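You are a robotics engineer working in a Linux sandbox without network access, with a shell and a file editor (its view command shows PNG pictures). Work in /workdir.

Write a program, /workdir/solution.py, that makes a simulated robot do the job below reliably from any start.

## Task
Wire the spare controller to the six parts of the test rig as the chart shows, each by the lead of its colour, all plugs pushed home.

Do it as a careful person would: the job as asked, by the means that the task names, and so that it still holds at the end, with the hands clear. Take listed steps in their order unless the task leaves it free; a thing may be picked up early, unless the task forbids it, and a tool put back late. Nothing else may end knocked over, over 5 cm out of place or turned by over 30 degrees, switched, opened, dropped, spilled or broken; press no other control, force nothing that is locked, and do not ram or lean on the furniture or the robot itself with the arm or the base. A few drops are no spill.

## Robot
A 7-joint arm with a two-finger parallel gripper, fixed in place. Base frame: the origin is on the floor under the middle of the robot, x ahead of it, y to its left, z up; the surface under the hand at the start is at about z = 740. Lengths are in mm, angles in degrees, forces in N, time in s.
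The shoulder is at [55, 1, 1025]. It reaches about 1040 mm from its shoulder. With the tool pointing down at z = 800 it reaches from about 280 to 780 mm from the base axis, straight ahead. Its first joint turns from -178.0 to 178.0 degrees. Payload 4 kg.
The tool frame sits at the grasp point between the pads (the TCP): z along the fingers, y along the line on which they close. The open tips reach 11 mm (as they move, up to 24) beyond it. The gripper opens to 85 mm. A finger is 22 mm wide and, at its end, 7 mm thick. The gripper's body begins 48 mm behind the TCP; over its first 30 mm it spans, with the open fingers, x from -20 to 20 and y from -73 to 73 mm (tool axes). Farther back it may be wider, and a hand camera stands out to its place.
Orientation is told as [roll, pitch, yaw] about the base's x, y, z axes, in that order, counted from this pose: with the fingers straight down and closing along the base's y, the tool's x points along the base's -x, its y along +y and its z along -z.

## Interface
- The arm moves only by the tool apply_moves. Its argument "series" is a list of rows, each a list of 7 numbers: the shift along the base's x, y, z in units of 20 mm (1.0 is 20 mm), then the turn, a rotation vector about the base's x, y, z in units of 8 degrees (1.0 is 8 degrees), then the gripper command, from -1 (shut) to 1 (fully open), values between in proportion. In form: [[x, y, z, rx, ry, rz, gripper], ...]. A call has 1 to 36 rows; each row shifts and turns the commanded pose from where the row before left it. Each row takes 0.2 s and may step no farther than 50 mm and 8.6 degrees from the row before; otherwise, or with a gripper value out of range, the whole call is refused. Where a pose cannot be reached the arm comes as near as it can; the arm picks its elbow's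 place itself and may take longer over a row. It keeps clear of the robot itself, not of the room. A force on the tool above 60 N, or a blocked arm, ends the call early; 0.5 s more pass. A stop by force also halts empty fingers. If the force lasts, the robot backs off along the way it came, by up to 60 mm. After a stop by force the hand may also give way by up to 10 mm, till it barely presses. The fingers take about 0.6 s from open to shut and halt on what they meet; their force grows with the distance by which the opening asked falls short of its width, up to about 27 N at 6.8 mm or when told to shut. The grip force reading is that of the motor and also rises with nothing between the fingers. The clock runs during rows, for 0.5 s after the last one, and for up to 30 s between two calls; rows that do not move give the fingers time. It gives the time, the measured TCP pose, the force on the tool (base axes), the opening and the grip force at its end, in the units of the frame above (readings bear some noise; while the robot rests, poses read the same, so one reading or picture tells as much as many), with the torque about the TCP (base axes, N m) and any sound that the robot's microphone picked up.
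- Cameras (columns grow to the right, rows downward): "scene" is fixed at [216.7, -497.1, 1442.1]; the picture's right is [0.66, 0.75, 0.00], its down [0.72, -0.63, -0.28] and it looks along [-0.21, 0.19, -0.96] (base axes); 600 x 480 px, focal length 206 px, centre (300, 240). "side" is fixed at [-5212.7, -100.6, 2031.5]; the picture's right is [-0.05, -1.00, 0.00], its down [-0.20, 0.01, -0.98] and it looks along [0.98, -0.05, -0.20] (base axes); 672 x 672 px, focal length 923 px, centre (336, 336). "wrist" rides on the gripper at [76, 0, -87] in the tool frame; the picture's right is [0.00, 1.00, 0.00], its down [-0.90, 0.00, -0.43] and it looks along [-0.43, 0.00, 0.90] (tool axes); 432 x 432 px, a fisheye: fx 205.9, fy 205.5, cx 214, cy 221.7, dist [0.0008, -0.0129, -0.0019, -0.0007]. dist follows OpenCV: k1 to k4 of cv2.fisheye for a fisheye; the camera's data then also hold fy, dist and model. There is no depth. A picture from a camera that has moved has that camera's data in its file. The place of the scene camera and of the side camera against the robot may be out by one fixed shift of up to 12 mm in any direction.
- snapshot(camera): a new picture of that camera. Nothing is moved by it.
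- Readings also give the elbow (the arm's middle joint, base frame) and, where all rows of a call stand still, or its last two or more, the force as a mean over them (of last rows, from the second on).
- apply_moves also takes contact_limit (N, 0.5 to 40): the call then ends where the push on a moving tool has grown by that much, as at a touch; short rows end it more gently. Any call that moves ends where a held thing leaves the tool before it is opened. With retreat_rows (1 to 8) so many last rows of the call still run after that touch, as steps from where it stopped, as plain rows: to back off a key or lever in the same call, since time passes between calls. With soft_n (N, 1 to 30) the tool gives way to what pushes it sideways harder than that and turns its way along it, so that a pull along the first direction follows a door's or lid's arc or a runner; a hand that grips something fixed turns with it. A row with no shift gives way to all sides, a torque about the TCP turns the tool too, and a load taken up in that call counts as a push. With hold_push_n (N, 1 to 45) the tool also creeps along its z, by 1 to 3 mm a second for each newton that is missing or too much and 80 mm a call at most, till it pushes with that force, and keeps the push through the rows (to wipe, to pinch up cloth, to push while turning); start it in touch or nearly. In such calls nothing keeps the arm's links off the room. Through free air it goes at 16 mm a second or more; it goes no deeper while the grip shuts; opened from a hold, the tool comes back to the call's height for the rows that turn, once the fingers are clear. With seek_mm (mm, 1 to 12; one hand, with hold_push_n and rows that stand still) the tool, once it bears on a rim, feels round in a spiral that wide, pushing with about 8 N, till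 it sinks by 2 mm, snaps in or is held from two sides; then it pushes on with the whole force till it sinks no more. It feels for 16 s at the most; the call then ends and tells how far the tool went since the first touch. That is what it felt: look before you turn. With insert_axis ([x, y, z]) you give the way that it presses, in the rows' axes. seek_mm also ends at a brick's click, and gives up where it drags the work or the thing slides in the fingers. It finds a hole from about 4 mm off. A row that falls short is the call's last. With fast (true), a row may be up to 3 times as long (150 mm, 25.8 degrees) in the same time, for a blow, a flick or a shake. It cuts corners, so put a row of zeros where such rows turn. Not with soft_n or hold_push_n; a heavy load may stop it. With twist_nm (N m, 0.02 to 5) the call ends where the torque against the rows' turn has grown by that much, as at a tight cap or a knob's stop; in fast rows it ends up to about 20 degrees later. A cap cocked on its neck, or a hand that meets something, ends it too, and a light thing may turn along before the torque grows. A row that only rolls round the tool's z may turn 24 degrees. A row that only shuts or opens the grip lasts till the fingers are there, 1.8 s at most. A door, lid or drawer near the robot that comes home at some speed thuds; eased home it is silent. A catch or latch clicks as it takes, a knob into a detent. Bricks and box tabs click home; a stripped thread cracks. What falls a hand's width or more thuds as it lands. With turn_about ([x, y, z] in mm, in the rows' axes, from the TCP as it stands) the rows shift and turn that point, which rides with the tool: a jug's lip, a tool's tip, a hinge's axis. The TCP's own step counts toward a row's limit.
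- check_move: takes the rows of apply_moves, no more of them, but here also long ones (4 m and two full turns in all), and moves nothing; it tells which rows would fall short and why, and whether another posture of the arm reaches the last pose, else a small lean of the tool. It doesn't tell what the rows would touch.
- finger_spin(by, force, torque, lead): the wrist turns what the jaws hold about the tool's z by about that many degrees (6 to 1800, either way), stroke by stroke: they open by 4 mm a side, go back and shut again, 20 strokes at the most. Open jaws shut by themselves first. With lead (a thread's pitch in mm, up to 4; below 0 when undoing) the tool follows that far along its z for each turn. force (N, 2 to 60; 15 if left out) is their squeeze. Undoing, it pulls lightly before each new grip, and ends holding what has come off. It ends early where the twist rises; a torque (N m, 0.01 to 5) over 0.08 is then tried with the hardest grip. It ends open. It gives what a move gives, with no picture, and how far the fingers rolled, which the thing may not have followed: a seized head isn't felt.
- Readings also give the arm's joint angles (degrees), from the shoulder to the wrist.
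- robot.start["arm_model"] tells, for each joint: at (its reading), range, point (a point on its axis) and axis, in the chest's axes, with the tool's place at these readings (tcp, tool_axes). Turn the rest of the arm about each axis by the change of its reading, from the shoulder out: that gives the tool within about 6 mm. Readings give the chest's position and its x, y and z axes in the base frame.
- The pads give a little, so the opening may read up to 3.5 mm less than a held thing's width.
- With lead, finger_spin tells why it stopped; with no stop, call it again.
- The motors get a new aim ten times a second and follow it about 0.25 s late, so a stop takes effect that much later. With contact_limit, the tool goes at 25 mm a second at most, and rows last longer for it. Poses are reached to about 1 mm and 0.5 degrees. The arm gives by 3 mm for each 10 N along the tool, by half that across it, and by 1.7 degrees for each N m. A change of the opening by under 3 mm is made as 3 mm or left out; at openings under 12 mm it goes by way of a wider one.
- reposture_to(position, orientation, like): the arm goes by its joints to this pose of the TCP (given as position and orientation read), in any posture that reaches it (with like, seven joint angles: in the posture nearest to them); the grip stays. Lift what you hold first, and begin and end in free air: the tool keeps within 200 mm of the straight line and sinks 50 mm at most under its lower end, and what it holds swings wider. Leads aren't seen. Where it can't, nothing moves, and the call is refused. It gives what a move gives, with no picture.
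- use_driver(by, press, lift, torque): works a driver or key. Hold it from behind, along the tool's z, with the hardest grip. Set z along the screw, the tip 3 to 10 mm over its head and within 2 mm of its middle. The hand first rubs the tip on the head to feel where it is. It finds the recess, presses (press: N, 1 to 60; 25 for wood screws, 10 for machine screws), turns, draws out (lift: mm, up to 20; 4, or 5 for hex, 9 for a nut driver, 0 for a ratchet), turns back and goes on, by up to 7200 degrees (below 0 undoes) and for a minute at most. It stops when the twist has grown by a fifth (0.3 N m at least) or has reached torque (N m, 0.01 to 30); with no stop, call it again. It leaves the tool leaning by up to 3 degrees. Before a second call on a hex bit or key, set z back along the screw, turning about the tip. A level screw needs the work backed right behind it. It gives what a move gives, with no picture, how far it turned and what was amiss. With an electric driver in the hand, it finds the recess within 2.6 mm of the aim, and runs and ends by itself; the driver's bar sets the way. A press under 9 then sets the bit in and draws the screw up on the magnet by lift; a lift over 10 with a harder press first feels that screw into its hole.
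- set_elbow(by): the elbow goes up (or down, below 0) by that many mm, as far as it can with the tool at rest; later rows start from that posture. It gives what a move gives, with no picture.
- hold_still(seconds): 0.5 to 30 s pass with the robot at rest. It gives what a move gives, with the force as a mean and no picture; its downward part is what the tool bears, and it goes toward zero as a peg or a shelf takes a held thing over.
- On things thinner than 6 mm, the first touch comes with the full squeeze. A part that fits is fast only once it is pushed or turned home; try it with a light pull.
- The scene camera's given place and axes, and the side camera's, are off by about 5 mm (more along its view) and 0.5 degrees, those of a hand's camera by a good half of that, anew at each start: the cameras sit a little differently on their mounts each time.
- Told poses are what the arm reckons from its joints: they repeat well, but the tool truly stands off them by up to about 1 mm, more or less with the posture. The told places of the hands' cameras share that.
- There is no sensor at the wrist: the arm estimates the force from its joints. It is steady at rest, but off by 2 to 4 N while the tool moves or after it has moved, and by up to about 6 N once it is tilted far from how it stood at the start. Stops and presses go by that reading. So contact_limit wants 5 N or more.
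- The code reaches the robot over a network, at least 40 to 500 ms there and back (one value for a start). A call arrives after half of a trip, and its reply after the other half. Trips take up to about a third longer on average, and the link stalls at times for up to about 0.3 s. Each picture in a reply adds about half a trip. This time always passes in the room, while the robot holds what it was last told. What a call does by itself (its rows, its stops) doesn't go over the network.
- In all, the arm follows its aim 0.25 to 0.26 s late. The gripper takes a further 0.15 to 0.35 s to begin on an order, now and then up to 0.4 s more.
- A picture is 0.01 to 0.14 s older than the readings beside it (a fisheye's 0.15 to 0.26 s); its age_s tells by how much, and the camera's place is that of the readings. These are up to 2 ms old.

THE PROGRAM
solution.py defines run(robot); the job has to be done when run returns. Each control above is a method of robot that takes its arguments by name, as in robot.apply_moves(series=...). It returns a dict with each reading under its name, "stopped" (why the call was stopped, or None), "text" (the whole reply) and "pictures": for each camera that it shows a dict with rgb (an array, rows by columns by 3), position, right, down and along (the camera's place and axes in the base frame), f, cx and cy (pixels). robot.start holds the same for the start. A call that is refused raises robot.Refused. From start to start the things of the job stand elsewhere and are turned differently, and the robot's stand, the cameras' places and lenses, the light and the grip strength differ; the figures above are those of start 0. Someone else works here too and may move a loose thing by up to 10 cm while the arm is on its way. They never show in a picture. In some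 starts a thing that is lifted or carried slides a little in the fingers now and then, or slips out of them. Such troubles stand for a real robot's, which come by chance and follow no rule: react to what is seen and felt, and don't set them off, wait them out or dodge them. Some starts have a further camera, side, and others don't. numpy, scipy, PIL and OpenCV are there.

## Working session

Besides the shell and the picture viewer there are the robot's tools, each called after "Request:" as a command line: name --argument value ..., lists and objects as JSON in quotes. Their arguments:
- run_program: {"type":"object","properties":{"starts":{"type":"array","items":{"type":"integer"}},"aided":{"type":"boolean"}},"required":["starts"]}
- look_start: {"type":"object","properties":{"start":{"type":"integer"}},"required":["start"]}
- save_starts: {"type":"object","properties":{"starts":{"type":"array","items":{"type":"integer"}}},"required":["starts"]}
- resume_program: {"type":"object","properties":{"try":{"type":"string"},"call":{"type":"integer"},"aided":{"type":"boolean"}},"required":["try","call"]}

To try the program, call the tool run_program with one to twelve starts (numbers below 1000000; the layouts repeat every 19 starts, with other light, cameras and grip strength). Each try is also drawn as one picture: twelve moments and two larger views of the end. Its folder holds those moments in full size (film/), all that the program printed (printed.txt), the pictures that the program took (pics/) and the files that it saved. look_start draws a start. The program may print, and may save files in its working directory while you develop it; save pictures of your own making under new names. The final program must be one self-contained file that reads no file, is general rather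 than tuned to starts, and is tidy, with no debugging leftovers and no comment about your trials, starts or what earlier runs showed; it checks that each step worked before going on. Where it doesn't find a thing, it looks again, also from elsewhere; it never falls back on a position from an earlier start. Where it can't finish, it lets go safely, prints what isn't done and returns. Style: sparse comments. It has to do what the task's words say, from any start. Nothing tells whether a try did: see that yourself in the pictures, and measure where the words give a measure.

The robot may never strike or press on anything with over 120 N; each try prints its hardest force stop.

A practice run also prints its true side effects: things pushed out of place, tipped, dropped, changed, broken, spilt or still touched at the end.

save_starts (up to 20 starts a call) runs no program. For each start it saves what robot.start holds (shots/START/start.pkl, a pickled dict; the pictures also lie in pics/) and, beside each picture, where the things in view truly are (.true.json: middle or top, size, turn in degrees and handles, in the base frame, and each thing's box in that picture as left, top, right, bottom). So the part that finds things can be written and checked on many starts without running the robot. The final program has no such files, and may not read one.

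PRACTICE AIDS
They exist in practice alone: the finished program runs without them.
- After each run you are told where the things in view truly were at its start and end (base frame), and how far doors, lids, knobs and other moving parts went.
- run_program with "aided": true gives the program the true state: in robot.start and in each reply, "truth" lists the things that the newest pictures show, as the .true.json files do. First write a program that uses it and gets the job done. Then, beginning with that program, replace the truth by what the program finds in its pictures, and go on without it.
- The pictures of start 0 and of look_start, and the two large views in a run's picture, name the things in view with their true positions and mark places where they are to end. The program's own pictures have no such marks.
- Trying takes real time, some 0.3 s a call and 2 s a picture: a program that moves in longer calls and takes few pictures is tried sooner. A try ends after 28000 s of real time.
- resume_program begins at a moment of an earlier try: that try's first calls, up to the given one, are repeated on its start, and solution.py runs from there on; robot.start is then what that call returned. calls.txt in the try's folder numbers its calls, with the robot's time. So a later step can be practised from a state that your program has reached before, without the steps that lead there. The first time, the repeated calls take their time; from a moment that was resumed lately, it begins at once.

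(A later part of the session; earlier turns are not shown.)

View /workdir/v/a.png

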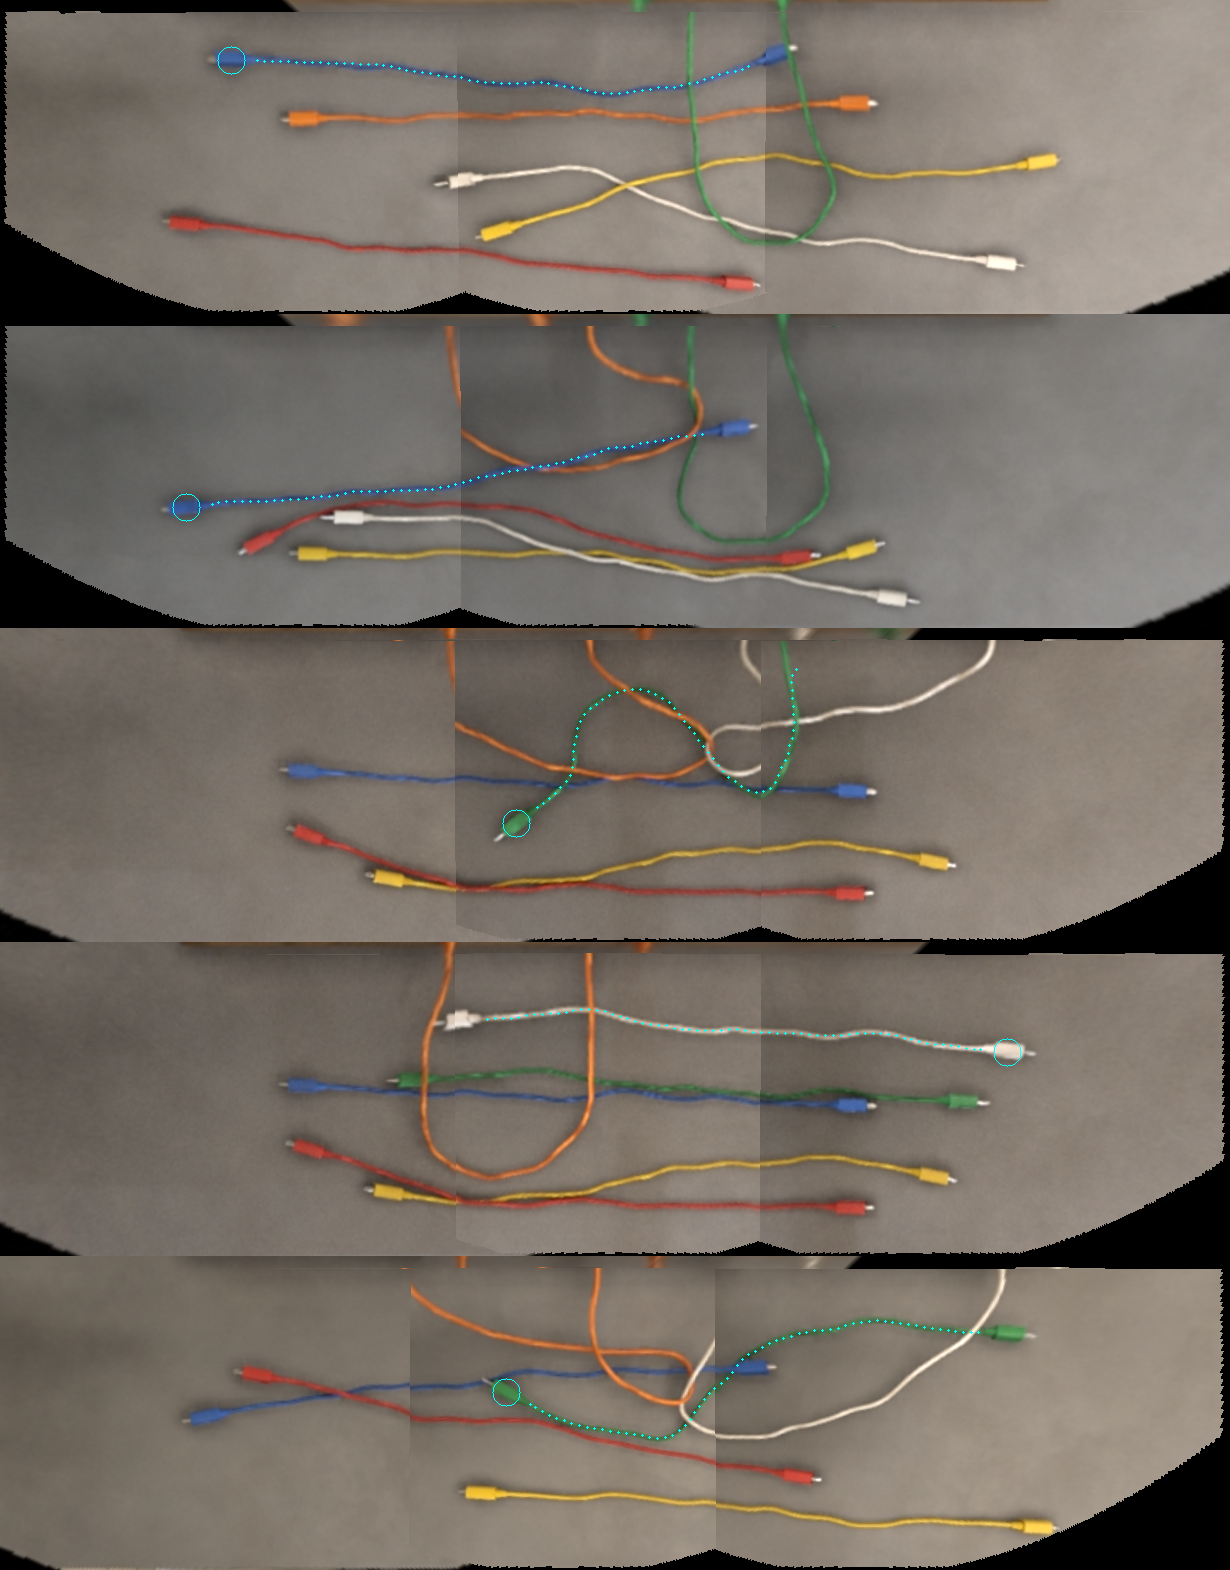

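```bash
cd /workdir && cp solution.py bak/sol_021.py
```

```text
(no output)
```

Request:
run_program --starts '[20,21,24,27,28,29,30,31,32,33,34,35]'

```text
start 20: the program ran to its end; ended at 1113 s after 584 calls; force stops 0; side effects: none; picture: runs/021_start20/film.png
truly, at the start (base frame, mm): blue lead middle [547.0, 391.0, 743.0]; blue plug middle [513.0, 664.0, 746.0], turned -171.0 degrees; red lead middle [342.0, 180.0, 743.0]; red plug middle [336.0, 456.0, 746.0], turned 145.0 degrees; red plug middle [348.0, -95.0, 746.0], turned 151.0 degrees; orange lead middle [512.0, 260.0, 743.0]; orange plug middle [477.0, -13.0, 746.0], turned 151.0 degrees; yellow lead middle [380.0, 255.0, 743.0]; yellow plug middle [386.0, 531.0, 746.0], turned 21.0 degrees; yellow plug middle [374.0, -21.0, 746.0], turned 147.0 degrees; green lead middle [555.0, 186.0, 744.0]; green plug middle [549.0, 461.0, 750.0], turned 150.0 degrees; green plug middle [544.0, -91.0, 746.0], turned 16.0 degrees; white lead middle [455.0, 109.0, 743.0]; white plug middle [445.0, 386.0, 746.0], turned 7.0 degrees; white plug middle [466.0, -169.0, 746.0], turned 179.0 degrees
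truly, at the end (base frame, mm): blue lead middle [493.0, 421.0, 758.0]; blue plug middle [615.0, 518.0, 785.0], turned 53.0 degrees; blue plug middle [615.0, 350.0, 784.0], turned -116.0 degrees; red lead middle [491.0, 457.0, 760.0]; red plug middle [615.0, 607.0, 785.0], turned 88.0 degrees; red plug middle [615.0, 307.0, 784.0], turned 157.0 degrees; orange lead middle [479.0, 349.0, 758.0]; orange plug middle [615.0, 427.0, 785.0], turned -12.0 degrees; orange plug middle [616.0, 262.0, 784.0], turned -180.0 degrees; yellow lead middle [504.0, 115.0, 761.0]; yellow plug middle [616.0, 218.0, 785.0], turned -17.0 degrees; yellow plug middle [616.0, -37.0, 785.0], turned 169.0 degrees; green lead middle [482.0, 105.0, 754.0]; green plug middle [618.0, 174.0, 785.0], turned 68.0 degrees; green plug middle [618.0, 53.0, 785.0], turned -173.0 degrees; white lead middle [506.0, 37.0, 756.0]
not done: []

start 21: the program ran to its end; ended at 1806 s after 1046 calls; force stops 0; side effects: none; picture: runs/021_start21/film.png
truly, at the start (base frame, mm): blue lead middle [456.0, 332.0, 743.0]; blue plug middle [413.0, 603.0, 746.0], turned -166.0 degrees; blue plug middle [466.0, 58.0, 749.0], turned 8.0 degrees; red lead middle [406.0, 277.0, 743.0]; red plug middle [455.0, 548.0, 746.0], turned -101.0 degrees; red plug middle [361.0, 5.0, 746.0], turned 172.0 degrees; orange lead middle [521.0, 204.0, 743.0]; orange plug middle [536.0, 480.0, 746.0], turned 93.0 degrees; orange plug middle [504.0, -71.0, 746.0], turned 24.0 degrees; yellow lead middle [327.0, 46.0, 743.0]; yellow plug middle [342.0, 321.0, 746.0], turned 19.0 degrees; yellow plug middle [311.0, -229.0, 746.0], turned 145.0 degrees; green lead middle [468.0, 96.0, 743.0]; green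 plug middle [441.0, 371.0, 746.0], turned 13.0 degrees; green plug middle [499.0, -179.0, 746.0], turned -164.0 degrees; white lead middle [496.0, 20.0, 744.0]
truly, at the end (base frame, mm): blue lead middle [427.0, 385.0, 759.0]; blue plug middle [565.0, 468.0, 785.0], turned 11.0 degrees; blue plug middle [565.0, 300.0, 784.0], turned -165.0 degrees; red lead middle [442.0, 406.0, 759.0]; red plug middle [565.0, 256.0, 784.0], turned -143.0 degrees; orange lead middle [429.0, 270.0, 760.0]; orange plug middle [566.0, 377.0, 785.0], turned 90.0 degrees; orange plug middle [565.0, 212.0, 784.0], turned 90.0 degrees; yellow lead middle [434.0, 42.0, 759.0]; yellow plug middle [566.0, 168.0, 784.0], turned -19.0 degrees; yellow plug middle [566.0, -87.0, 785.0], turned -156.0 degrees; green lead middle [450.0, 9.0, 756.0]; green plug middle [568.0, 124.0, 785.0], turned 53.0 degrees; green plug middle [568.0, 3.0, 785.0], turned 150.0 degrees; white lead middle [435.0, -47.0, 755.0]; white plug middle [568.0, 80.0, 784.0], turned -28.0 degrees
not done: []

start 24: the program ran to its end; ended at 1056 s after 589 calls; force stops 0; side effects: none; picture: runs/021_start24/film.png
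truly, at the start (base frame, mm): blue lead middle [440.0, 406.0, 743.0]; blue plug middle [385.0, 676.0, 746.0], turned 96.0 degrees; blue plug middle [495.0, 136.0, 746.0], turned -175.0 degrees; red lead middle [255.0, 236.0, 743.0]; red plug middle [252.0, 512.0, 746.0], turned 144.0 degrees; red plug middle [258.0, -40.0, 746.0], turned 151.0 degrees; orange lead middle [408.0, 316.0, 743.0]; orange plug middle [371.0, 590.0, 746.0], turned 110.0 degrees; orange plug middle [445.0, 43.0, 746.0], turned 93.0 degrees; yellow lead middle [332.0, 157.0, 743.0]; yellow plug middle [295.0, 430.0, 746.0], turned 25.0 degrees; yellow plug middle [383.0, -113.0, 746.0], turned -140.0 degrees; green lead middle [499.0, 289.0, 743.0]; green plug middle [495.0, 567.0, 746.0], turned 8.0 degrees; green plug middle [503.0, 11.0, 746.0], turned 171.0 degrees; white lead middle [364.0, 84.0, 743.0]
truly, at the end (base frame, mm): blue lead middle [382.0, 452.0, 756.0]; blue plug middle [516.0, 517.0, 785.0], turned -35.0 degrees; blue plug middle [516.0, 350.0, 784.0], turned -177.0 degrees; red lead middle [391.0, 461.0, 760.0]; red plug middle [516.0, 306.0, 784.0], turned 154.0 degrees; orange lead middle [411.0, 377.0, 759.0]; orange plug middle [516.0, 427.0, 785.0], turned -11.0 degrees; orange plug middle [516.0, 262.0, 784.0], turned 171.0 degrees; yellow lead middle [385.0, 96.0, 759.0]; yellow plug middle [516.0, 218.0, 785.0], turned 46.0 degrees; yellow plug middle [516.0, -37.0, 784.0], turned 170.0 degrees; green lead middle [450.0, 188.0, 755.0]; green plug middle [518.0, 174.0, 785.0], turned 59.0 degrees; green plug middle [518.0, 53.0, 784.0], turned 90.0 degrees; white lead middle [392.0, 24.0, 757.0]; white plug middle [518.0, 130.0, 785.0], turned 54.0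 degrees
not done: []

start 27: the program ran to its end; ended at 1044 s after 683 calls; force stops 0; side effects: none; picture: runs/021_start27/film.png
truly, at the start (base frame, mm): blue lead middle [469.0, 483.0, 743.0]; blue plug middle [442.0, 758.0, 746.0], turned 99.0 degrees; blue plug middle [496.0, 209.0, 746.0], turned 159.0 degrees; red lead middle [297.0, 391.0, 743.0]; red plug middle [319.0, 666.0, 746.0], turned 139.0 degrees; red plug middle [275.0, 116.0, 746.0], turned 145.0 degrees; orange lead middle [420.0, 362.0, 743.0]; orange plug middle [411.0, 638.0, 746.0], turned 117.0 degrees; orange plug middle [429.0, 87.0, 746.0], turned 87.0 degrees; yellow lead middle [257.0, 342.0, 743.0]; yellow plug middle [279.0, 617.0, 746.0], turned 18.0 degrees; yellow plug middle [235.0, 67.0, 746.0], turned 144.0 degrees; green lead middle [466.0, 213.0, 743.0]; green plug middle [453.0, 491.0, 746.0], turned 7.0 degrees; green plug middle [478.0, -64.0, 746.0], turned 178.0 degrees; white lead middle [365.0, 273.0, 743.0]
truly, at the end (base frame, mm): blue lead middle [401.0, 475.0, 756.0]; blue plug middle [515.0, 617.0, 785.0], turned 82.0 degrees; blue plug middle [515.0, 450.0, 785.0], turned -160.0 degrees; red lead middle [392.0, 558.0, 759.0]; red plug middle [515.0, 708.0, 785.0], turned 86.0 degrees; red plug middle [515.0, 406.0, 784.0], turned -118.0 degrees; orange lead middle [440.0, 458.0, 759.0]; orange plug middle [515.0, 527.0, 785.0], turned -90.0 degrees; orange plug middle [515.0, 362.0, 785.0], turned 153.0 degrees; yellow lead middle [400.0, 215.0, 761.0]; yellow plug middle [516.0, 318.0, 785.0], turned 18.0 degrees; green lead middle [381.0, 199.0, 756.0]; green plug middle [518.0, 274.0, 785.0], turned 62.0 degrees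; green plug middle [518.0, 153.0, 785.0], turned 167.0 degrees; white lead middle [414.0, 67.0, 755.0]; white plug middle [518.0, 230.0, 785.0], turned 16.0 degrees
not done: []

start 28: the program ran to its end; ended at 979 s after 587 calls; force stops 0; side effects: none; picture: runs/021_start28/film.png
truly, at the start (base frame, mm): blue lead middle [331.0, 436.0, 743.0]; blue plug middle [348.0, 711.0, 746.0], turned 90.0 degrees; blue plug middle [313.0, 161.0, 746.0], turned 150.0 degrees; red lead middle [269.0, 360.0, 743.0]; red plug middle [302.0, 634.0, 746.0], turned 129.0 degrees; red plug middle [237.0, 86.0, 746.0], turned 133.0 degrees; orange lead middle [484.0, 494.0, 743.0]; orange plug middle [490.0, 769.0, 746.0], turned 107.0 degrees; orange plug middle [477.0, 218.0, 746.0], turned 86.0 degrees; yellow lead middle [277.0, 275.0, 743.0]; yellow plug middle [267.0, 550.0, 746.0], turned -92.0 degrees; yellow plug middle [273.0, -1.0, 746.0], turned 121.0 degrees; green lead middle [393.0, 332.0, 743.0]; green plug middle [409.0, 610.0, 746.0], turned 1.0 degrees; green plug middle [378.0, 55.0, 746.0], turned 172.0 degrees; white lead middle [420.0, 187.0, 743.0]
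truly, at the end (base frame, mm): blue lead middle [379.0, 544.0, 757.0]; blue plug middle [515.0, 618.0, 785.0], turned 72.0 degrees; blue plug middle [515.0, 451.0, 785.0], turned 146.0 degrees; red lead middle [391.0, 556.0, 761.0]; red plug middle [515.0, 707.0, 785.0], turned 94.0 degrees; red plug middle [515.0, 407.0, 784.0], turned 143.0 degrees; orange lead middle [425.0, 374.0, 759.0]; orange plug middle [515.0, 527.0, 785.0], turned -77.0 degrees; orange plug middle [515.0, 362.0, 784.0], turned 141.0 degrees; yellow lead middle [384.0, 185.0, 759.0]; yellow plug middle [515.0, 318.0, 785.0], turned -22.0 degrees; yellow plug middle [516.0, 64.0, 784.0], turned -178.0 degrees; green lead middle [452.0, 143.0, 758.0]; green plug middle [518.0, 274.0, 785.0], turned 41.0 degrees; green plug middle [518.0, 153.0, 785.0], turned -95.0 degrees; white lead middle [393.0, 129.0, 757.0]
not done: []

start 29: the program ran to its end; ended at 1271 s after 614 calls; force stops 0; side effects: none; picture: runs/021_start29/film.png
truly, at the start (base frame, mm): blue lead middle [404.0, 300.0, 743.0]; blue plug middle [396.0, 574.0, 746.0], turned 162.0 degrees; blue plug middle [422.0, 26.0, 746.0], turned 7.0 degrees; red lead middle [355.0, 371.0, 743.0]; red plug middle [383.0, 643.0, 746.0], turned 72.0 degrees; red plug middle [349.0, 96.0, 746.0], turned 109.0 degrees; orange lead middle [506.0, 376.0, 743.0]; orange plug middle [464.0, 649.0, 746.0], turned 111.0 degrees; orange plug middle [548.0, 104.0, 746.0], turned 94.0 degrees; yellow lead middle [302.0, 207.0, 743.0]; yellow plug middle [337.0, 480.0, 746.0], turned -7.0 degrees; yellow plug middle [288.0, -66.0, 746.0], turned 176.0 degrees; green lead middle [474.0, 101.0, 743.0]; green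 plug middle [459.0, 378.0, 746.0], turned 8.0 degrees; green plug middle [489.0, -177.0, 746.0], turned 177.0 degrees; white lead middle [422.0, 269.0, 743.0]
truly, at the end (base frame, mm): blue lead middle [428.0, 443.0, 759.0]; blue plug middle [566.0, 517.0, 785.0], turned 57.0 degrees; blue plug middle [566.0, 350.0, 785.0], turned 129.0 degrees; red lead middle [443.0, 457.0, 758.0]; red plug middle [566.0, 607.0, 785.0], turned 86.0 degrees; red plug middle [566.0, 306.0, 784.0], turned 166.0 degrees; orange lead middle [459.0, 297.0, 761.0]; orange plug middle [566.0, 427.0, 785.0], turned 19.0 degrees; orange plug middle [566.0, 262.0, 785.0], turned -90.0 degrees; yellow lead middle [434.0, 92.0, 759.0]; yellow plug middle [566.0, 218.0, 784.0], turned 25.0 degrees; yellow plug middle [566.0, -37.0, 785.0], turned 12.0 degrees; green lead middle [507.0, 113.0, 762.0]; green plug middle [568.0, 174.0, 785.0], turned 39.0 degrees; green plug middle [568.0, 53.0, 785.0], turned -145.0 degrees; white lead middle [463.0, -44.0, 756.0]
not done: []

start 30: the program ran to its end; ended at 984 s after 638 calls; force stops 0; side effects: none; picture: runs/021_start30/film.png
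truly, at the start (base frame, mm): blue lead middle [464.0, 200.0, 743.0]; blue plug middle [462.0, 476.0, 746.0], turned 73.0 degrees; blue plug middle [468.0, -76.0, 746.0], turned 130.0 degrees; red lead middle [448.0, 407.0, 743.0]; red plug middle [446.0, 682.0, 746.0], turned 135.0 degrees; orange lead middle [552.0, 377.0, 743.0]; yellow lead middle [441.0, 103.0, 743.0]; yellow plug middle [446.0, 377.0, 746.0], turned 4.0 degrees; yellow plug middle [471.0, -171.0, 746.0], turned 155.0 degrees; green lead middle [516.0, 203.0, 743.0]; green plug middle [500.0, 480.0, 746.0], turned 8.0 degrees; green plug middle [531.0, -75.0, 746.0], turned 178.0 degrees; white lead middle [385.0, 274.0, 743.0]; white plug middle [348.0, -1.0, 746.0], turned 163.0 degrees
truly, at the end (base frame, mm): blue lead middle [525.0, 382.0, 765.0]; blue plug middle [615.0, 517.0, 785.0], turned -78.0 degrees; blue plug middle [615.0, 350.0, 785.0], turned -96.0 degrees; red lead middle [495.0, 459.0, 757.0]; red plug middle [615.0, 608.0, 785.0], turned 85.0 degrees; red plug middle [615.0, 306.0, 785.0], turned 143.0 degrees; orange lead middle [504.0, 395.0, 759.0]; orange plug middle [615.0, 428.0, 784.0], turned 67.0 degrees; orange plug middle [616.0, 262.0, 785.0], turned -140.0 degrees; yellow lead middle [484.0, 91.0, 758.0]; yellow plug middle [615.0, 218.0, 784.0], turned -41.0 degrees; yellow plug middle [616.0, -37.0, 785.0], turned -173.0 degrees; green lead middle [532.0, 106.0, 759.0]; green plug middle [618.0, 174.0, 785.0], turned 16.0 degrees; green plug middle [618.0, 53.0, 785.0], turned -97.0 degrees; white lead middle [484.0, 7.0, 760.0]
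not done: []

start 31: the program ran to its end; ended at 996 s after 616 calls; force stops 0; side effects: none; picture: runs/021_start31/film.png
truly, at the start (base frame, mm): blue lead middle [272.0, -476.0, 743.0]; blue plug middle [543.0, -516.0, 746.0], turned -21.0 degrees; blue plug middle [-2.0, -465.0, 746.0], turned -18.0 degrees; red lead middle [394.0, -265.0, 743.0]; red plug middle [670.0, -278.0, 746.0], turned 51.0 degrees; red plug middle [119.0, -252.0, 746.0], turned 57.0 degrees; orange lead middle [361.0, -481.0, 743.0]; orange plug middle [630.0, -471.0, 746.0], turned -101.0 degrees; orange plug middle [89.0, -503.0, 746.0], turned -92.0 degrees; yellow lead middle [217.0, -291.0, 743.0]; yellow plug middle [493.0, -299.0, 746.0], turned -69.0 degrees; yellow plug middle [-58.0, -283.0, 746.0], turned 57.0 degrees; green lead middle [303.0, -390.0, 743.0]; green plug middle [580.0, -391.0, 746.0], turned -86.0 degrees; green plug middle [24.0, -388.0, 746.0], turned 84.0 degrees; white lead middle [369.0, -338.0, 743.0]
truly, at the end (base frame, mm): blue lead middle [542.0, -388.0, 758.0]; blue plug middle [617.0, -516.0, 785.0], turned -138.0 degrees; blue plug middle [450.0, -515.0, 784.0], turned 36.0 degrees; red lead middle [552.0, -389.0, 762.0]; red plug middle [707.0, -516.0, 785.0], turned -2.0 degrees; red plug middle [406.0, -516.0, 785.0], turned 57.0 degrees; orange lead middle [489.0, -391.0, 759.0]; orange plug middle [527.0, -516.0, 784.0], turned -24.0 degrees; orange plug middle [362.0, -516.0, 784.0], turned 101.0 degrees; yellow lead middle [192.0, -383.0, 761.0]; yellow plug middle [318.0, -515.0, 784.0], turned -65.0 degrees; yellow plug middle [63.0, -516.0, 784.0], turned 115.0 degrees; green lead middle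 [197.0, -378.0, 756.0]; green plug middle [274.0, -518.0, 784.0], turned -53.0 degrees; green plug middle [153.0, -518.0, 785.0], turned 116.0 degrees; white lead middle [101.0, -384.0, 759.0]
not done: []

start 32: the program ran to its end; ended at 1190 s after 628 calls; force stops 0; side effects: none; picture: runs/021_start32/film.png
truly, at the start (base frame, mm): blue lead middle [314.0, -404.0, 744.0]; blue plug middle [589.0, -424.0, 746.0], turned 175.0 degrees; blue plug middle [39.0, -385.0, 746.0], turned -99.0 degrees; red lead middle [436.0, -239.0, 743.0]; red plug middle [707.0, -280.0, 746.0], turned 84.0 degrees; red plug middle [165.0, -193.0, 746.0], turned 44.0 degrees; orange lead middle [488.0, -412.0, 744.0]; orange plug middle [763.0, -418.0, 746.0], turned -89.0 degrees; orange plug middle [213.0, -413.0, 747.0], turned 123.0 degrees; yellow lead middle [277.0, -230.0, 743.0]; yellow plug middle [550.0, -215.0, 746.0], turned -77.0 degrees; yellow plug middle [4.0, -218.0, 746.0], turned 19.0 degrees; green lead middle [399.0, -373.0, 743.0]; green plug middle [669.0, -335.0, 746.0], turned -79.0 degrees; green plug middle [136.0, -442.0, 746.0], turned 98.0 degrees; white lead middle [177.0, -337.0, 743.0]
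truly, at the end (base frame, mm): blue lead middle [549.0, -328.0, 758.0]; blue plug middle [618.0, -466.0, 785.0], turned -159.0 degrees; blue plug middle [450.0, -466.0, 785.0], turned 65.0 degrees; red lead middle [557.0, -341.0, 763.0]; red plug middle [707.0, -466.0, 785.0], turned -3.0 degrees; red plug middle [406.0, -466.0, 785.0], turned 42.0 degrees; orange lead middle [436.0, -329.0, 758.0]; orange plug middle [527.0, -466.0, 785.0], turned -11.0 degrees; orange plug middle [362.0, -466.0, 784.0], turned 11.0 degrees; yellow lead middle [207.0, -334.0, 760.0]; yellow plug middle [318.0, -466.0, 785.0], turned -83.0 degrees; yellow plug middle [63.0, -466.0, 784.0], turned 91.0 degrees; green lead middle [212.0, -332.0, 757.0]; green plug middle [274.0, -468.0, 785.0], turned -60.0 degrees; green plug middle [153.0, -468.0, 785.0], turned 49.0 degrees; white lead middle [98.0, -334.0, 759.0]
not done: []

start 33: the program ran to its end; ended at 1510 s after 825 calls; force stops 0; side effects: none; picture: runs/021_start33/film.png
truly, at the start (base frame, mm): blue lead middle [339.0, 388.0, 743.0]; blue plug middle [303.0, 661.0, 746.0], turned 177.0 degrees; blue plug middle [370.0, 115.0, 746.0], turned -135.0 degrees; red lead middle [235.0, 409.0, 743.0]; red plug middle [235.0, 685.0, 746.0], turned 143.0 degrees; red plug middle [234.0, 133.0, 746.0], turned 150.0 degrees; orange lead middle [493.0, 424.0, 743.0]; orange plug middle [497.0, 700.0, 746.0], turned 58.0 degrees; orange plug middle [489.0, 148.0, 746.0], turned 102.0 degrees; yellow lead middle [349.0, 132.0, 743.0]; yellow plug middle [388.0, 404.0, 746.0], turned 175.0 degrees; yellow plug middle [310.0, -141.0, 746.0], turned 77.0 degrees; green lead middle [446.0,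 301.0, 743.0]; green plug middle [476.0, 577.0, 746.0], turned -17.0 degrees; green plug middle [417.0, 25.0, 746.0], turned -175.0 degrees; white lead middle [401.0, 218.0, 743.0]
truly, at the end (base frame, mm): blue lead middle [377.0, 495.0, 757.0]; blue plug middle [516.0, 567.0, 785.0], turned 23.0 degrees; blue plug middle [516.0, 400.0, 784.0], turned 156.0 degrees; red lead middle [391.0, 509.0, 761.0]; red plug middle [516.0, 356.0, 784.0], turned 157.0 degrees; orange lead middle [383.0, 407.0, 757.0]; orange plug middle [516.0, 312.0, 785.0], turned -16.0 degrees; orange plug middle [515.0, 478.0, 784.0], turned 175.0 degrees; yellow lead middle [385.0, 140.0, 757.0]; yellow plug middle [516.0, 268.0, 784.0], turned 35.0 degrees; yellow plug middle [516.0, 13.0, 784.0], turned 140.0 degrees; green lead middle [412.0, 126.0, 759.0]; green plug middle [518.0, 224.0, 785.0], turned 80.0 degrees; green plug middle [518.0, 103.0, 785.0], turned 102.0 degrees; white lead middle [400.0, 89.0, 758.0]; white plug middle [518.0, 180.0, 785.0], turned 41.0 degrees
not done: []

start 34: the program ran to its end; ended at 863 s after 501 calls; force stops 0; side effects: none; picture: runs/021_start34/film.png
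truly, at the start (base frame, mm): blue lead middle [498.0, 317.0, 743.0]; blue plug middle [441.0, 583.0, 746.0], turned -179.0 degrees; blue plug middle [553.0, 52.0, 746.0], turned 7.0 degrees; red lead middle [426.0, 228.0, 743.0]; red plug middle [442.0, 503.0, 746.0], turned 3.0 degrees; red plug middle [409.0, -48.0, 746.0], turned 135.0 degrees; orange lead middle [585.0, 154.0, 743.0]; orange plug middle [591.0, 430.0, 746.0], turned 105.0 degrees; orange plug middle [579.0, -122.0, 746.0], turned 84.0 degrees; yellow lead middle [383.0, -12.0, 743.0]; yellow plug middle [378.0, 264.0, 746.0], turned 23.0 degrees; yellow plug middle [389.0, -288.0, 746.0], turned 149.0 degrees; green lead middle [497.0, 174.0, 743.0]; green plug middle [496.0, 449.0, 746.0], turned -9.0 degrees; green plug middle [493.0, -103.0, 746.0], turned -171.0 degrees; white lead middle [465.0, 17.0, 743.0]
truly, at the end (base frame, mm): blue lead middle [481.0, 351.0, 757.0]; blue plug middle [616.0, 418.0, 785.0], turned 3.0 degrees; blue plug middle [616.0, 250.0, 785.0], turned 158.0 degrees; red lead middle [492.0, 352.0, 761.0]; red plug middle [616.0, 507.0, 785.0], turned 43.0 degrees; red plug middle [616.0, 206.0, 784.0], turned 175.0 degrees; orange lead middle [500.0, 205.0, 760.0]; orange plug middle [616.0, 327.0, 785.0], turned 81.0 degrees; orange plug middle [616.0, 162.0, 785.0], turned 144.0 degrees; yellow lead middle [483.0, -5.0, 761.0]; yellow plug middle [616.0, 118.0, 785.0], turned 23.0 degrees; yellow plug middle [616.0, -137.0, 785.0], turned -126.0 degrees; green lead middle [486.0, 5.0, 759.0]; green plug middle [618.0, 74.0, 785.0], turned -55.0 degrees; green plug middle [618.0, -47.0, 785.0], turned -94.0 degrees; white lead middle [495.0, -123.0,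 756.0]
not done: []

start 35: the program ran to its end; ended at 969 s after 636 calls; force stops 0; side effects: none; picture: runs/021_start35/film.png
truly, at the start (base frame, mm): blue lead middle [534.0, 313.0, 743.0]; blue plug middle [550.0, 588.0, 746.0], turned 33.0 degrees; blue plug middle [500.0, 40.0, 746.0], turned -101.0 degrees; red lead middle [349.0, 306.0, 743.0]; red plug middle [334.0, 581.0, 746.0], turned 148.0 degrees; red plug middle [364.0, 31.0, 746.0], turned 141.0 degrees; orange lead middle [504.0, 261.0, 743.0]; orange plug middle [479.0, 535.0, 746.0], turned 114.0 degrees; orange plug middle [528.0, -14.0, 746.0], turned 10.0 degrees; yellow lead middle [338.0, 129.0, 743.0]; yellow plug middle [324.0, 404.0, 746.0], turned 22.0 degrees; yellow plug middle [352.0, -146.0, 746.0], turned 152.0 degrees; green lead middle [488.0, 74.0, 743.0]; green plug middle [465.0, 351.0, 746.0], turned 10.0 degrees; green plug middle [510.0, -203.0, 746.0], turned 178.0 degrees; white lead middle [374.0, 232.0, 743.0]
truly, at the end (base frame, mm): blue lead middle [428.0, 415.0, 759.0]; blue plug middle [565.0, 517.0, 784.0], turned -91.0 degrees; blue plug middle [565.0, 350.0, 784.0], turned 150.0 degrees; red lead middle [441.0, 461.0, 761.0]; red plug middle [565.0, 608.0, 785.0], turned 82.0 degrees; red plug middle [566.0, 306.0, 785.0], turned 120.0 degrees; orange lead middle [517.0, 405.0, 762.0]; orange plug middle [565.0, 427.0, 785.0], turned -86.0 degrees; orange plug middle [565.0, 263.0, 784.0], turned 146.0 degrees; yellow lead middle [434.0, 83.0, 762.0]; yellow plug middle [566.0, 218.0, 785.0], turned -4.0 degrees; yellow plug middle [566.0, -37.0, 785.0], turned -166.0 degrees; green lead middle [431.0, 80.0, 759.0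]; green plug middle [568.0, 174.0, 785.0], turned -5.0 degrees; green plug middle [568.0, 53.0, 785.0], turned 127.0 degrees; white lead middle [438.0, 21.0, 758.0]
not done: []
```

```bash
cd /workdir; for s in 21 33 24; do echo "=== $s"; python3 sm.py runs/021_start$s | sed -E 's/\| way False [0-9]+ \| pinch [0-9.]+ \| hole [^|]*\|/|/; s/\| close [^|]*\] ([0-9.]+) /| \1 /' | cut -c1-290; done
```

```text
=== 21
rig [580.1 191.5 740. ] 0.32 mount [-0.6 -1.2  6.6 -0.  -0.1  0. ] [12, 10, 7, 8] shoulder [-517. -189.  285.]
#0 46.4 white meat probe [white [-158.4 -436.4 6 ] -98.8 0.0] True | 0.07 | push [-1.4 1.3 -0.9] [snap]
#1 95.0 white port 6 [white [-32.9 101.3 6 ] 77.1 0.0] False | drag 285 at(-113.4 -170.1 2 81 4 ) roll0.0 to(-197.8 -306 29.3) yaw 81.0>74.7 | pinch 4.3
#2 137.1 white port 6 [white [-54.3 -63.7 6 ] 56.3 0.0] True | 0.04 | way False 2368 | way True 1456 | TROUBLE there is no room for the fingers None [snap]
#3 163.4 white port 6 [white [-55 -62.9 6 ] 57.1 0.0] False | drag 103 at(-99 -130.1 2 59.8 4 ) roll0.0 to(-143 -263 29.3) yaw 59.8>72.1 | pinch 3.7
#4 199.4 white port 6 [white [-103.9 -179.9 6 ] 36.1 0.0] True | 0.07 | push [ 0.3 3.1 -2.1] [snap]
#5 246.7 orange port 3 [orange [ -77.3 -261.6 6 ] -93.3 0.0] False fenced | drag 123 at(-73.2 -101.6 2 -94.4 4 ) roll0.0 to(-132 131.1 29.3) yaw -94.4>-82.8 | pinch 3.7
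#6 281.5 orange port 3 [orange [-104.4 -26.3 6 ] -80.6 0.0] True hidden [orange] | 0.0 | push [ 0.4 0.5 -1.4] [snap]
#7 327.3 orange igniter None False hidden [orange] | drag 114 at(-62.6 365.8 2 68.2 4 ) roll-8.0 to(-147.6 57.3 29.3) yaw 68.2>81.8 | pinch 3.1
#8 367.8 orange igniter [orange [-111.1 166.5 6 ] 57.7 0.0] True | 0.0 | push [-1 0 -1.3] [snap]
#9 411.6 red port 2 [red [-220 -184.7 6 ] -100.1 0.0] True | 0.0 | way False 440 | way True 80 | pinch 12.1 | hole port 2 0.0 [-0 -0 0.8] | push [ 0.2 1.2 -4 ] [snap]
#10 458.1 red battery [red [-104.3 434.7 6 ] 78.0 0.0] True | 0.0 | push [ 1.9 1.2 -2.5] [] | seek [[-20.6 366.3 78 ] 1.0 12.0 -2.2] None [] | carry failed the plug would not go in None 12.4 [[-38.4 359.1 82.6] 0.2 12.8 -2.9] | TROUBLE the plug would not go in None []
#11 525.7 red battery [red [-101.9 435.8 6 ] 72.6 0.0] True | 0.0 | push [-2.6 0.1 -0.7] [snap]
#12 572.0 blue port 1 [blue [-130.4 -139.7 6 ] -86.9 0.0] True | 0.03 | way False 2840 | way True 1864 | TROUBLE there is no room for the fingers None [snap]
#13 602.6 blue fan [blue [-163.8 409.7 6 ] 101.9 0.0] True | 0.0 | push [ 0.2 0.2 -1.9] [snap]
#14 648.1 blue port 1 [blue [-134.4 -148.3 6 ] -87.6 0.0] False fenced | drag 100 at(-132.5 -52.8 2 -94.9 4 ) roll0.0 to(-214.7 34.7 29.3) yaw -94.9>-63.6 | pinch 3.7
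#15 678.3 blue port 1 [blue [-184.4 -58.3 6 ] -69.6 0.0] True | 0.0 | way False 608 | way True 184 | pinch 12.1 | hole port 1 0.0 [-0 -0.3 0.8] | push [ 2.2 1.8 -1.4] [snap]
#16 721.5 green port 5 [green [-158.2 256.3 6 ] -132.6 0.0] False fenced | rake [-60.5 95.1 2 ] [[-58.7 95.1 24.7] 0.0 40.0 0.0] | down [-0.7 0.3 1.2] [-0.8 1.7 4.4] | raked [-58.2 -0.3 0.9] [3.4 3.5 3.9]
#17 749.3 green port 5 [green [-158 256.7 6 ] -134.2 0.0] False fenced | rake [-33.2 49.6 2 ] [[-31.5 49.6 24.7] 0.0 40.0 0.0] | down [-0.7 -0.1 3.4] [1 0.1 2.5] | raked [-60.6 1.3 3.3] [ 2.3 0.5 -1.6]
#18 774.6 green pit sensor [green [-83.7 -17 6 ] -77.5 0.0] True | 0.02 | push [ 1 3.2 -2 ] [] | seek [[ -21 -187 69.3] -0.6 6.0 -1.7] stopped in row 4: it sank and bears again or is held from two sides; the commanded pose is now the measured one [] | carry failed the plug would not go in 
#19 841.1 green pit sensor [green [-71.3 -19.8 6 ] -11.3 0.0] True | 0.0 | push [-2.2 2.6 -0.9] [] | seek [[ -21.6 -187.2 67.8] -0.3 11.5 -0.1] stopped in row 4: it sank and bears again or is held from two sides; the commanded pose is now the measured one [snap]
#20 885.9 green port 5 [green [-161 292 6] 110.6 0.0] False fenced | drag 158 at(-133.4 33.3 2 93.8 4 ) roll0.0 to(-110.9 -245.8 29.3) yaw 93.8>93.8 | pinch 2.5
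#21 929.0 green port 5 [green [-155.8 37.6 6 ] 85.5 0.0] True | 0.0 | push [-0.9 0.8 -0.1] [] | seek [[-26 -66.1 69 ] -0.2 8.0 -1.3] stopped in row 4: it sank and bears again or is held from two sides; the commanded pose is now the measured one [] | carry failed the plug would not go in No
#22 991.5 green port 5 [green [-154.9 40.7 6 ] 81.6 0.0] True | 0.0 | push [-0.4 2.1 0.1] [] | seek [[-23.7 -66 68.8] -0.5 7.8 -1.4] stopped in row 4: it sank and bears again or is held from two sides; the commanded pose is now the measured one [] | carry failed the plug would not go in No
#23 1062.2 green port 5 [green [-152.8 43 6 ] 76.9 0.0] True | 0.0 | push [-1.1 0.2 -0.5] [] | seek [[-23.1 -66.5 68.2] -0.8 6.2 -0.2] stopped in row 4: it sank and bears again or is held from two sides; the commanded pose is now the measured one [] | carry failed the plug would not go in 
#24 1130.0 green port 5 [green [-150.1 44 6 ] 73.9 0.0] True | 0.0 | push [ 0.6 1.5 -2.4] [] | seek [[-21 -66 68.4] -0.8 5.8 -0.9] stopped in row 4: it sank and bears again or is held from two sides; the commanded pose is now the measured one [] | carry failed the plug would not go in None
#25 1197.0 green port 5 [green [-149.7 44.5 6 ] 71.4 0.0] True | 0.0 | push [-1.2 2.2 -3.9] [] | seek [[-25.5 -66.4 66.9] -0.8 11.2 0.3] None [] | carry failed the plug would not go in None 12.1 [[-52.7 -68.9 65.7] -0.8 11.2 0.3] | TROUBLE the plug would not go in None []
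#26 1262.3 green port 5 [green [-148.6 46.8 6 ] 69.4 0.0] True | 0.0 | push [-1.3 0.4 -2.8] [] | seek [[-23 -65.8 69.1] -0.7 6.1 -1.9] stopped in row 4: it sank and bears again or is held from two sides; the commanded pose is now the measured one [] | carry failed the plug would not go in 
#27 1328.0 green port 5 [green [-148.9 47.7 6 ] 69.3 0.0] True | 0.0 | push [-1.5 2.1 -1.4] [] | seek [[-24.1 -65.6 69.1] -1.3 6.2 -1.6] stopped in row 4: it sank and bears again or is held from two sides; the commanded pose is now the measured one [] | carry failed the plug would not go i
#28 1392.2 green port 5 [green [-149.8 47.8 6 ] 67.6 0.0] True | 0.0 | push [-3.8 1.3 -1.6] [] | seek [[-23.1 -66.5 69.1] -0.8 5.9 -0.4] stopped in row 4: it sank and bears again or is held from two sides; the commanded pose is now the measured one [] | carry failed the plug would not go i
#29 1454.4 green port 5 [green [-149.9 49.6 6 ] 66.6 0.0] True | 0.0 | push [-2.5 -0.5 3.3] [] | seek [[-26.8 -66.7 68 ] -0.4 12.2 0.1] stopped in row 4: it sank and bears again or is held from two sides; the commanded pose is now the measured one [] | carry failed the plug would not go in
#30 1510.2 green port 5 [green [-149.5 51.5 6 ] 66.0 0.0] True | 0.0 | push [-1 0.9 -2.7] [snap]
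#31 1550.2 yellow port 4 [yellow [-257.8 133.8 6 ] 81.8 0.0] True | 0.0 | push [-0.7 2 -3.3] [snap]
#32 1599.1 yellow auger [yellow [-271.3 -445.1 6 ] -91.2 0.0] True | 0.0 | way False 0 | pinch 12.1 | carry failed the arm stopped short stopped in row 5: the held thing left the tool; the commanded pose is now the measured one 0.0 [[-246.1 -392.1 91.5] -75.1 15.1 -0.2] | TROUBLE the arm s
#33 1633.6 yellow auger [yellow [-265.7 -428.6 6 ] -86.0 0.0] True | 0.01 | push [-3.7 2.4 -1.5] [snap]
  checks meatp:1.02 pitse:1.02 port6:1.54 port5:1.49 port4:5.43 port3:0.67 port2:3.11 port1:1.36 ignit:7.08 fan:-0.12 batte:0.77
=== 33
rig [529.8 290.6 740. ] -0.03 mount [1.5 2.  2.5 0.  0.1 0.2] [12, 10, 7, 8] shoulder [-466. -289.  284.]
#0 50.3 orange port 3 [orange [ -40.4 -142.1 6 ] -90.5 0.0] False | drag 37 at(-40.4 -142.1 6 -90.5 12 ) roll-20.0 to(-208.7 29 29.3) yaw 89.5>133.0 | pinch 11.5
#1 100.5 orange port 3 [orange [-248.2 -41.2 6 ] -112.3 0.0] True | 0.01 | push [-1 -0.3 -0.6] [snap]
#2 157.5 orange igniter [orange [-31.6 411.3 6 ] 89.4 0.0] False | drag 333 at(-109.5 106.4 2 30.6 4 ) roll0.0 to(-141.6 -9.3 29.3) yaw 30.6>30.6 | pinch 2.6
#3 189.7 orange igniter [orange [ -24.1 -223.4 6 ] -13.4 0.0] True | 0.0 | push [-2.2 -0.6 0.5] [snap]
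#4 240.4 white meat probe [white [-192.9 -339.7 6 ] -105.0 0.0] True | 0.04 | way False 888 | way True 192 | pinch 12.2 | hole meat probe 0.0 [-0 0.7 -0.6] | push [-2 0.7 1.6] [snap]
#5 295.6 white port 6 [white [-63.2 108.7 6 ] 63.6 0.0] False fenced | drag 122 at(-124.9 -71 2 77 4 ) roll0.0 to(-191.9 -280.5 29.3) yaw 77.0>77.0 | pinch 3.2
#6 339.8 white port 6 [white [-135.8 -101.1 6 ] 59.3 0.0] True | 0.09 | push [-0.2 0.5 2.6] [] | seek [[ -24.6 -110.3 69 ] 0.2 7.8 -1.0] stopped in row 4: it sank and bears again or is held from two sides; the commanded pose is now the measured one [] | carry failed the plug would not go i
#7 409.8 white port 6 [white [-131.9 -101.6 6 ] 45.7 0.0] True | 0.05 | push [ 1.6 0 -2.7] [] | seek [[ -24.3 -109.9 67.3] -0.6 9.1 -1.3] stopped in row 4: it sank and bears again or is held from two sides; the commanded pose is now the measured one [] | carry failed the plug would not go 
#8 481.5 white port 6 [white [-131 -100.8 6 ] 39.3 0.0] True | 0.06 | push [-0.9 0.7 0.9] [] | seek [[ -25.2 -111.5 65.6] 0.2 14.6 1.5] None [] | carry failed the plug would not go in None 12.2 [[ -49.4 -114.8 66 ] 0.2 14.6 1.5] | TROUBLE the plug would not go in None []
#9 558.4 white port 6 [white [-131.5 -96.7 6 ] 34.8 0.0] True | 0.05 | push [ 5.7 1 -2.9] [snap]
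#10 608.7 green port 5 [green [-53.5 285.7 6 ] 82.0 0.0] True | 0.0 | push [-1.7 0.9 1.7] [snap]
#11 651.9 green pit sensor [green [-101.7 -442.1 6 ] -108.4 0.0] True | 0.04 | push [-1.8 0.3 -1.4] [snap]
#12 702.8 blue fan [blue [-226.3 372.6 6 ] 96.9 0.0] True | 0.0 | push [-2 -0.8 2.3] [snap]
#13 755.9 blue port 1 [blue [-162.7 -187.1 6 ] -76.9 0.0] False fenced | drag 155 at(-168.8 79.2 2 -93.5 4 ) roll0.0 to(-241.9 349.5 29.3) yaw -93.5>-83.9 | pinch 2.9
#14 799.0 blue port 1 [blue [-202.4 79.7 6 ] -76.3 0.0] True | 0.02 | way False 2072 | way True 648 | TROUBLE there is no room for the fingers None [snap]
#15 836.5 blue port 1 [blue [-202.2 79.9 6 ] -75.6 0.0] False | drag 76 at(-223.2 164.7 2 -83.1 4 ) roll0.0 to(-107.4 275.1 29.3) yaw -83.1>-132.2 | pinch 3.2
#16 882.8 blue port 1 [blue [-174.2 192.6 6 ] -98.0 0.0] True | 0.01 | push [-0.3 0.4 0.4] [snap]
#17 938.5 yellow auger [yellow [-212.5 -384.1 6 ] -95.4 0.0] True hidden [yellow] | 0.01 | push [-1.3 0.1 1.1] [snap]
#18 984.3 yellow port 4 [yellow [-168.4 165.4 6 ] 63.6 0.0] False fenced | drag 41 at(-187.3 129.2 2 63.8 4 ) roll0.0 to(-186.7 69.2 29.3) yaw 63.8>80.9 | pinch 3.2
#19 1015.6 yellow port 4 [yellow [-178.8 105.7 6 ] 79.2 0.0] True | 0.0 | way False 256 | way True 216 | pinch 12.2 | hole port 4 0.0 [-0 1 -0.3] | push [-0.5 2.6 0.8] [snap]
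#20 1066.7 red port 2 [red [-295.6 -155.8 6 ] -91.5 0.0] True | 0.0 | push [-0.7 1.2 0.5] [snap]
#21 1130.6 red battery [red [-291.4 455.3 6 ] 85.4 0.0] True | 0.0 | push [-2.7 -0.9 1.6] [snap]
  checks fan:0.06 ignit:0.41 port1:0.34 port2:0.96
#21 1223.9 check port 3 | pinch 0.0 | TROUBLE the fingers shut to 0.0 mm None []
#22 1247.2 orange port 3 [orange [-119.5 -65 6 ] -53.0 0.0] True | 0.01 | way False 1584 | way True 1640 | TROUBLE there is no room for the fingers None []
#23 1280.7 orange port 3 [orange [-120.1 -64.9 6 ] -51.4 0.0] False | drag 33 at(-148.9 -25.7 2 -54.5 4 ) roll0.0 to(-155 54.1 29.3) yaw -54.5>-74.8 | pinch 2.6
#24 1313.0 orange port 3 [orange [-131.3 7.3 6 ] -48.1 0.0] True | 0.01 | push [-0.9 0.9 0.1] [snap]
  checks port4:0.11 port5:0.73 port6:-0.05 pitse:0.29 auger:0.23 meatp:0.28 port2:-0.24 port1:0.04 ignit:-0.09 fan:-0.24 batte:0.42
=== 24
rig [528.6 240.  740. ] -0.18 mount [ 3.5 -0.1  3.  -0.2 -0.2 -0.4] [12, 10, 7, 8] shoulder [-465. -238.  285.]
#0 62.7 green port 5 [green [-36 323.9 6 ] 90.2 0.0] False | rake [-34.5 259.2 2 ] [[-32.7 259.2 24.7] 0.0 40.0 0.0] | down [0 0.7 0.6] [ 0.9 -2 -2.2] | raked [-60.8 0.2 1 ] [ 1.8 -0.6 -1.5]
#1 95.8 green port 5 [green [-82.7 325.4 6 ] 82.6 0.0] True | 0.01 | push [-2.3 -0.1 -1.4] [snap]
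#2 146.6 green pit sensor [green [ -55.1 -283.1 6 ] -108.7 0.0] False | drag 43 at(-55.1 -283.1 6 -108.7 12 ) roll-8.0 to(-126.1 -139.7 29.3) yaw 71.3>111.5 | pinch 12.5
#3 189.9 green pit sensor [green [-118.5 -149.4 6 ] -124.5 0.0] True | 0.05 | push [ 0.1 0.1 -2.4] [snap]
#4 248.7 blue fan [blue [-145.9 437 6 ] 101.1 0.0] True | 0.0 | push [-1.3 -2.8 0 ] [snap]
#5 300.0 blue port 1 [blue [ -29 -128 6] -90.2 0.0] False fenced | drag 171 at(-82.7 98.2 2 -45.1 4 ) roll0.0 to(-160 388.1 29.3) yaw -45.1>-45.1 | pinch 3.0
#6 344.8 blue port 1 [blue [-41.9 132.5 6 ] -62.1 0.0] False | drag 54 at(-41.9 132.5 6 -62.1 12 ) roll-20.0 to(-175.7 173.7 29.3) yaw 117.9>156.4 | pinch 12.2
#7 388.5 blue port 1 [blue [-176.1 169 6 ] -33.8 0.0] True | 0.0 | push [-1.1 -4 -1.1] [snap]
#8 443.6 orange port 3 [orange [ -84.8 -190.4 6 ] -83.1 0.0] True | 0.02 | push [-2.8 -2.5 -0.4] [snap]
#9 493.6 orange igniter [orange [-165.4 407.5 6 ] 114.8 0.0] True | 0.0 | push [-0.7 -2.7 -0.4] [snap]
#10 543.1 white meat probe [white [-189.8 -430.9 6 ] -90.0 0.0] True | 0.11 | push [ 0.3 -2.4 -3.8] [snap]
#11 592.9 white port 6 [white [-162.5 127.4 6 ] 86.7 0.0] False fenced | drag 267 at(-147.8 -39.2 2 94.9 4 ) roll0.0 to(-168.3 -177.7 29.3) yaw 94.9>86.5 | pinch 3.0
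#12 633.9 white port 6 [white [-177.2 -9.5 6 ] 93.3 0.0] True | 0.14 | way False 192 | way True 128 | pinch 12.2 | hole port 6 0.0 [-0 0.6 0.3] | push [-19.5 -2.8 4.1] [snap]
#13 691.9 yellow port 4 [yellow [-234.6 175 6 ] 98.1 0.0] True | 0.01 | push [-0.8 -3.2 -1.4] [snap]
#14 744.7 yellow auger [yellow [-131.3 -379.8 6 ] -54.3 0.0] True | 0.01 | push [ 0.4 -0.7 -3.9] [snap]
#15 795.3 red battery [red [-278.4 272.1 6 ] 90.8 0.0] True | 0.0 | push [-2.5 -1.8 -0.5] [snap]
#16 847.4 red port 2 [red [-274.9 -66.6 6 ] -100.1 0.0] True | 0.0 | push [-0.6 -1.3 -0.8] [snap]
  checks port3:5.56 port4:9.0 port5:2.54 port6:8.47 pitse:2.12 auger:5.0 meatp:8.39 port1:2.98 ignit:2.63 fan:-0.05 batte:3.66
```

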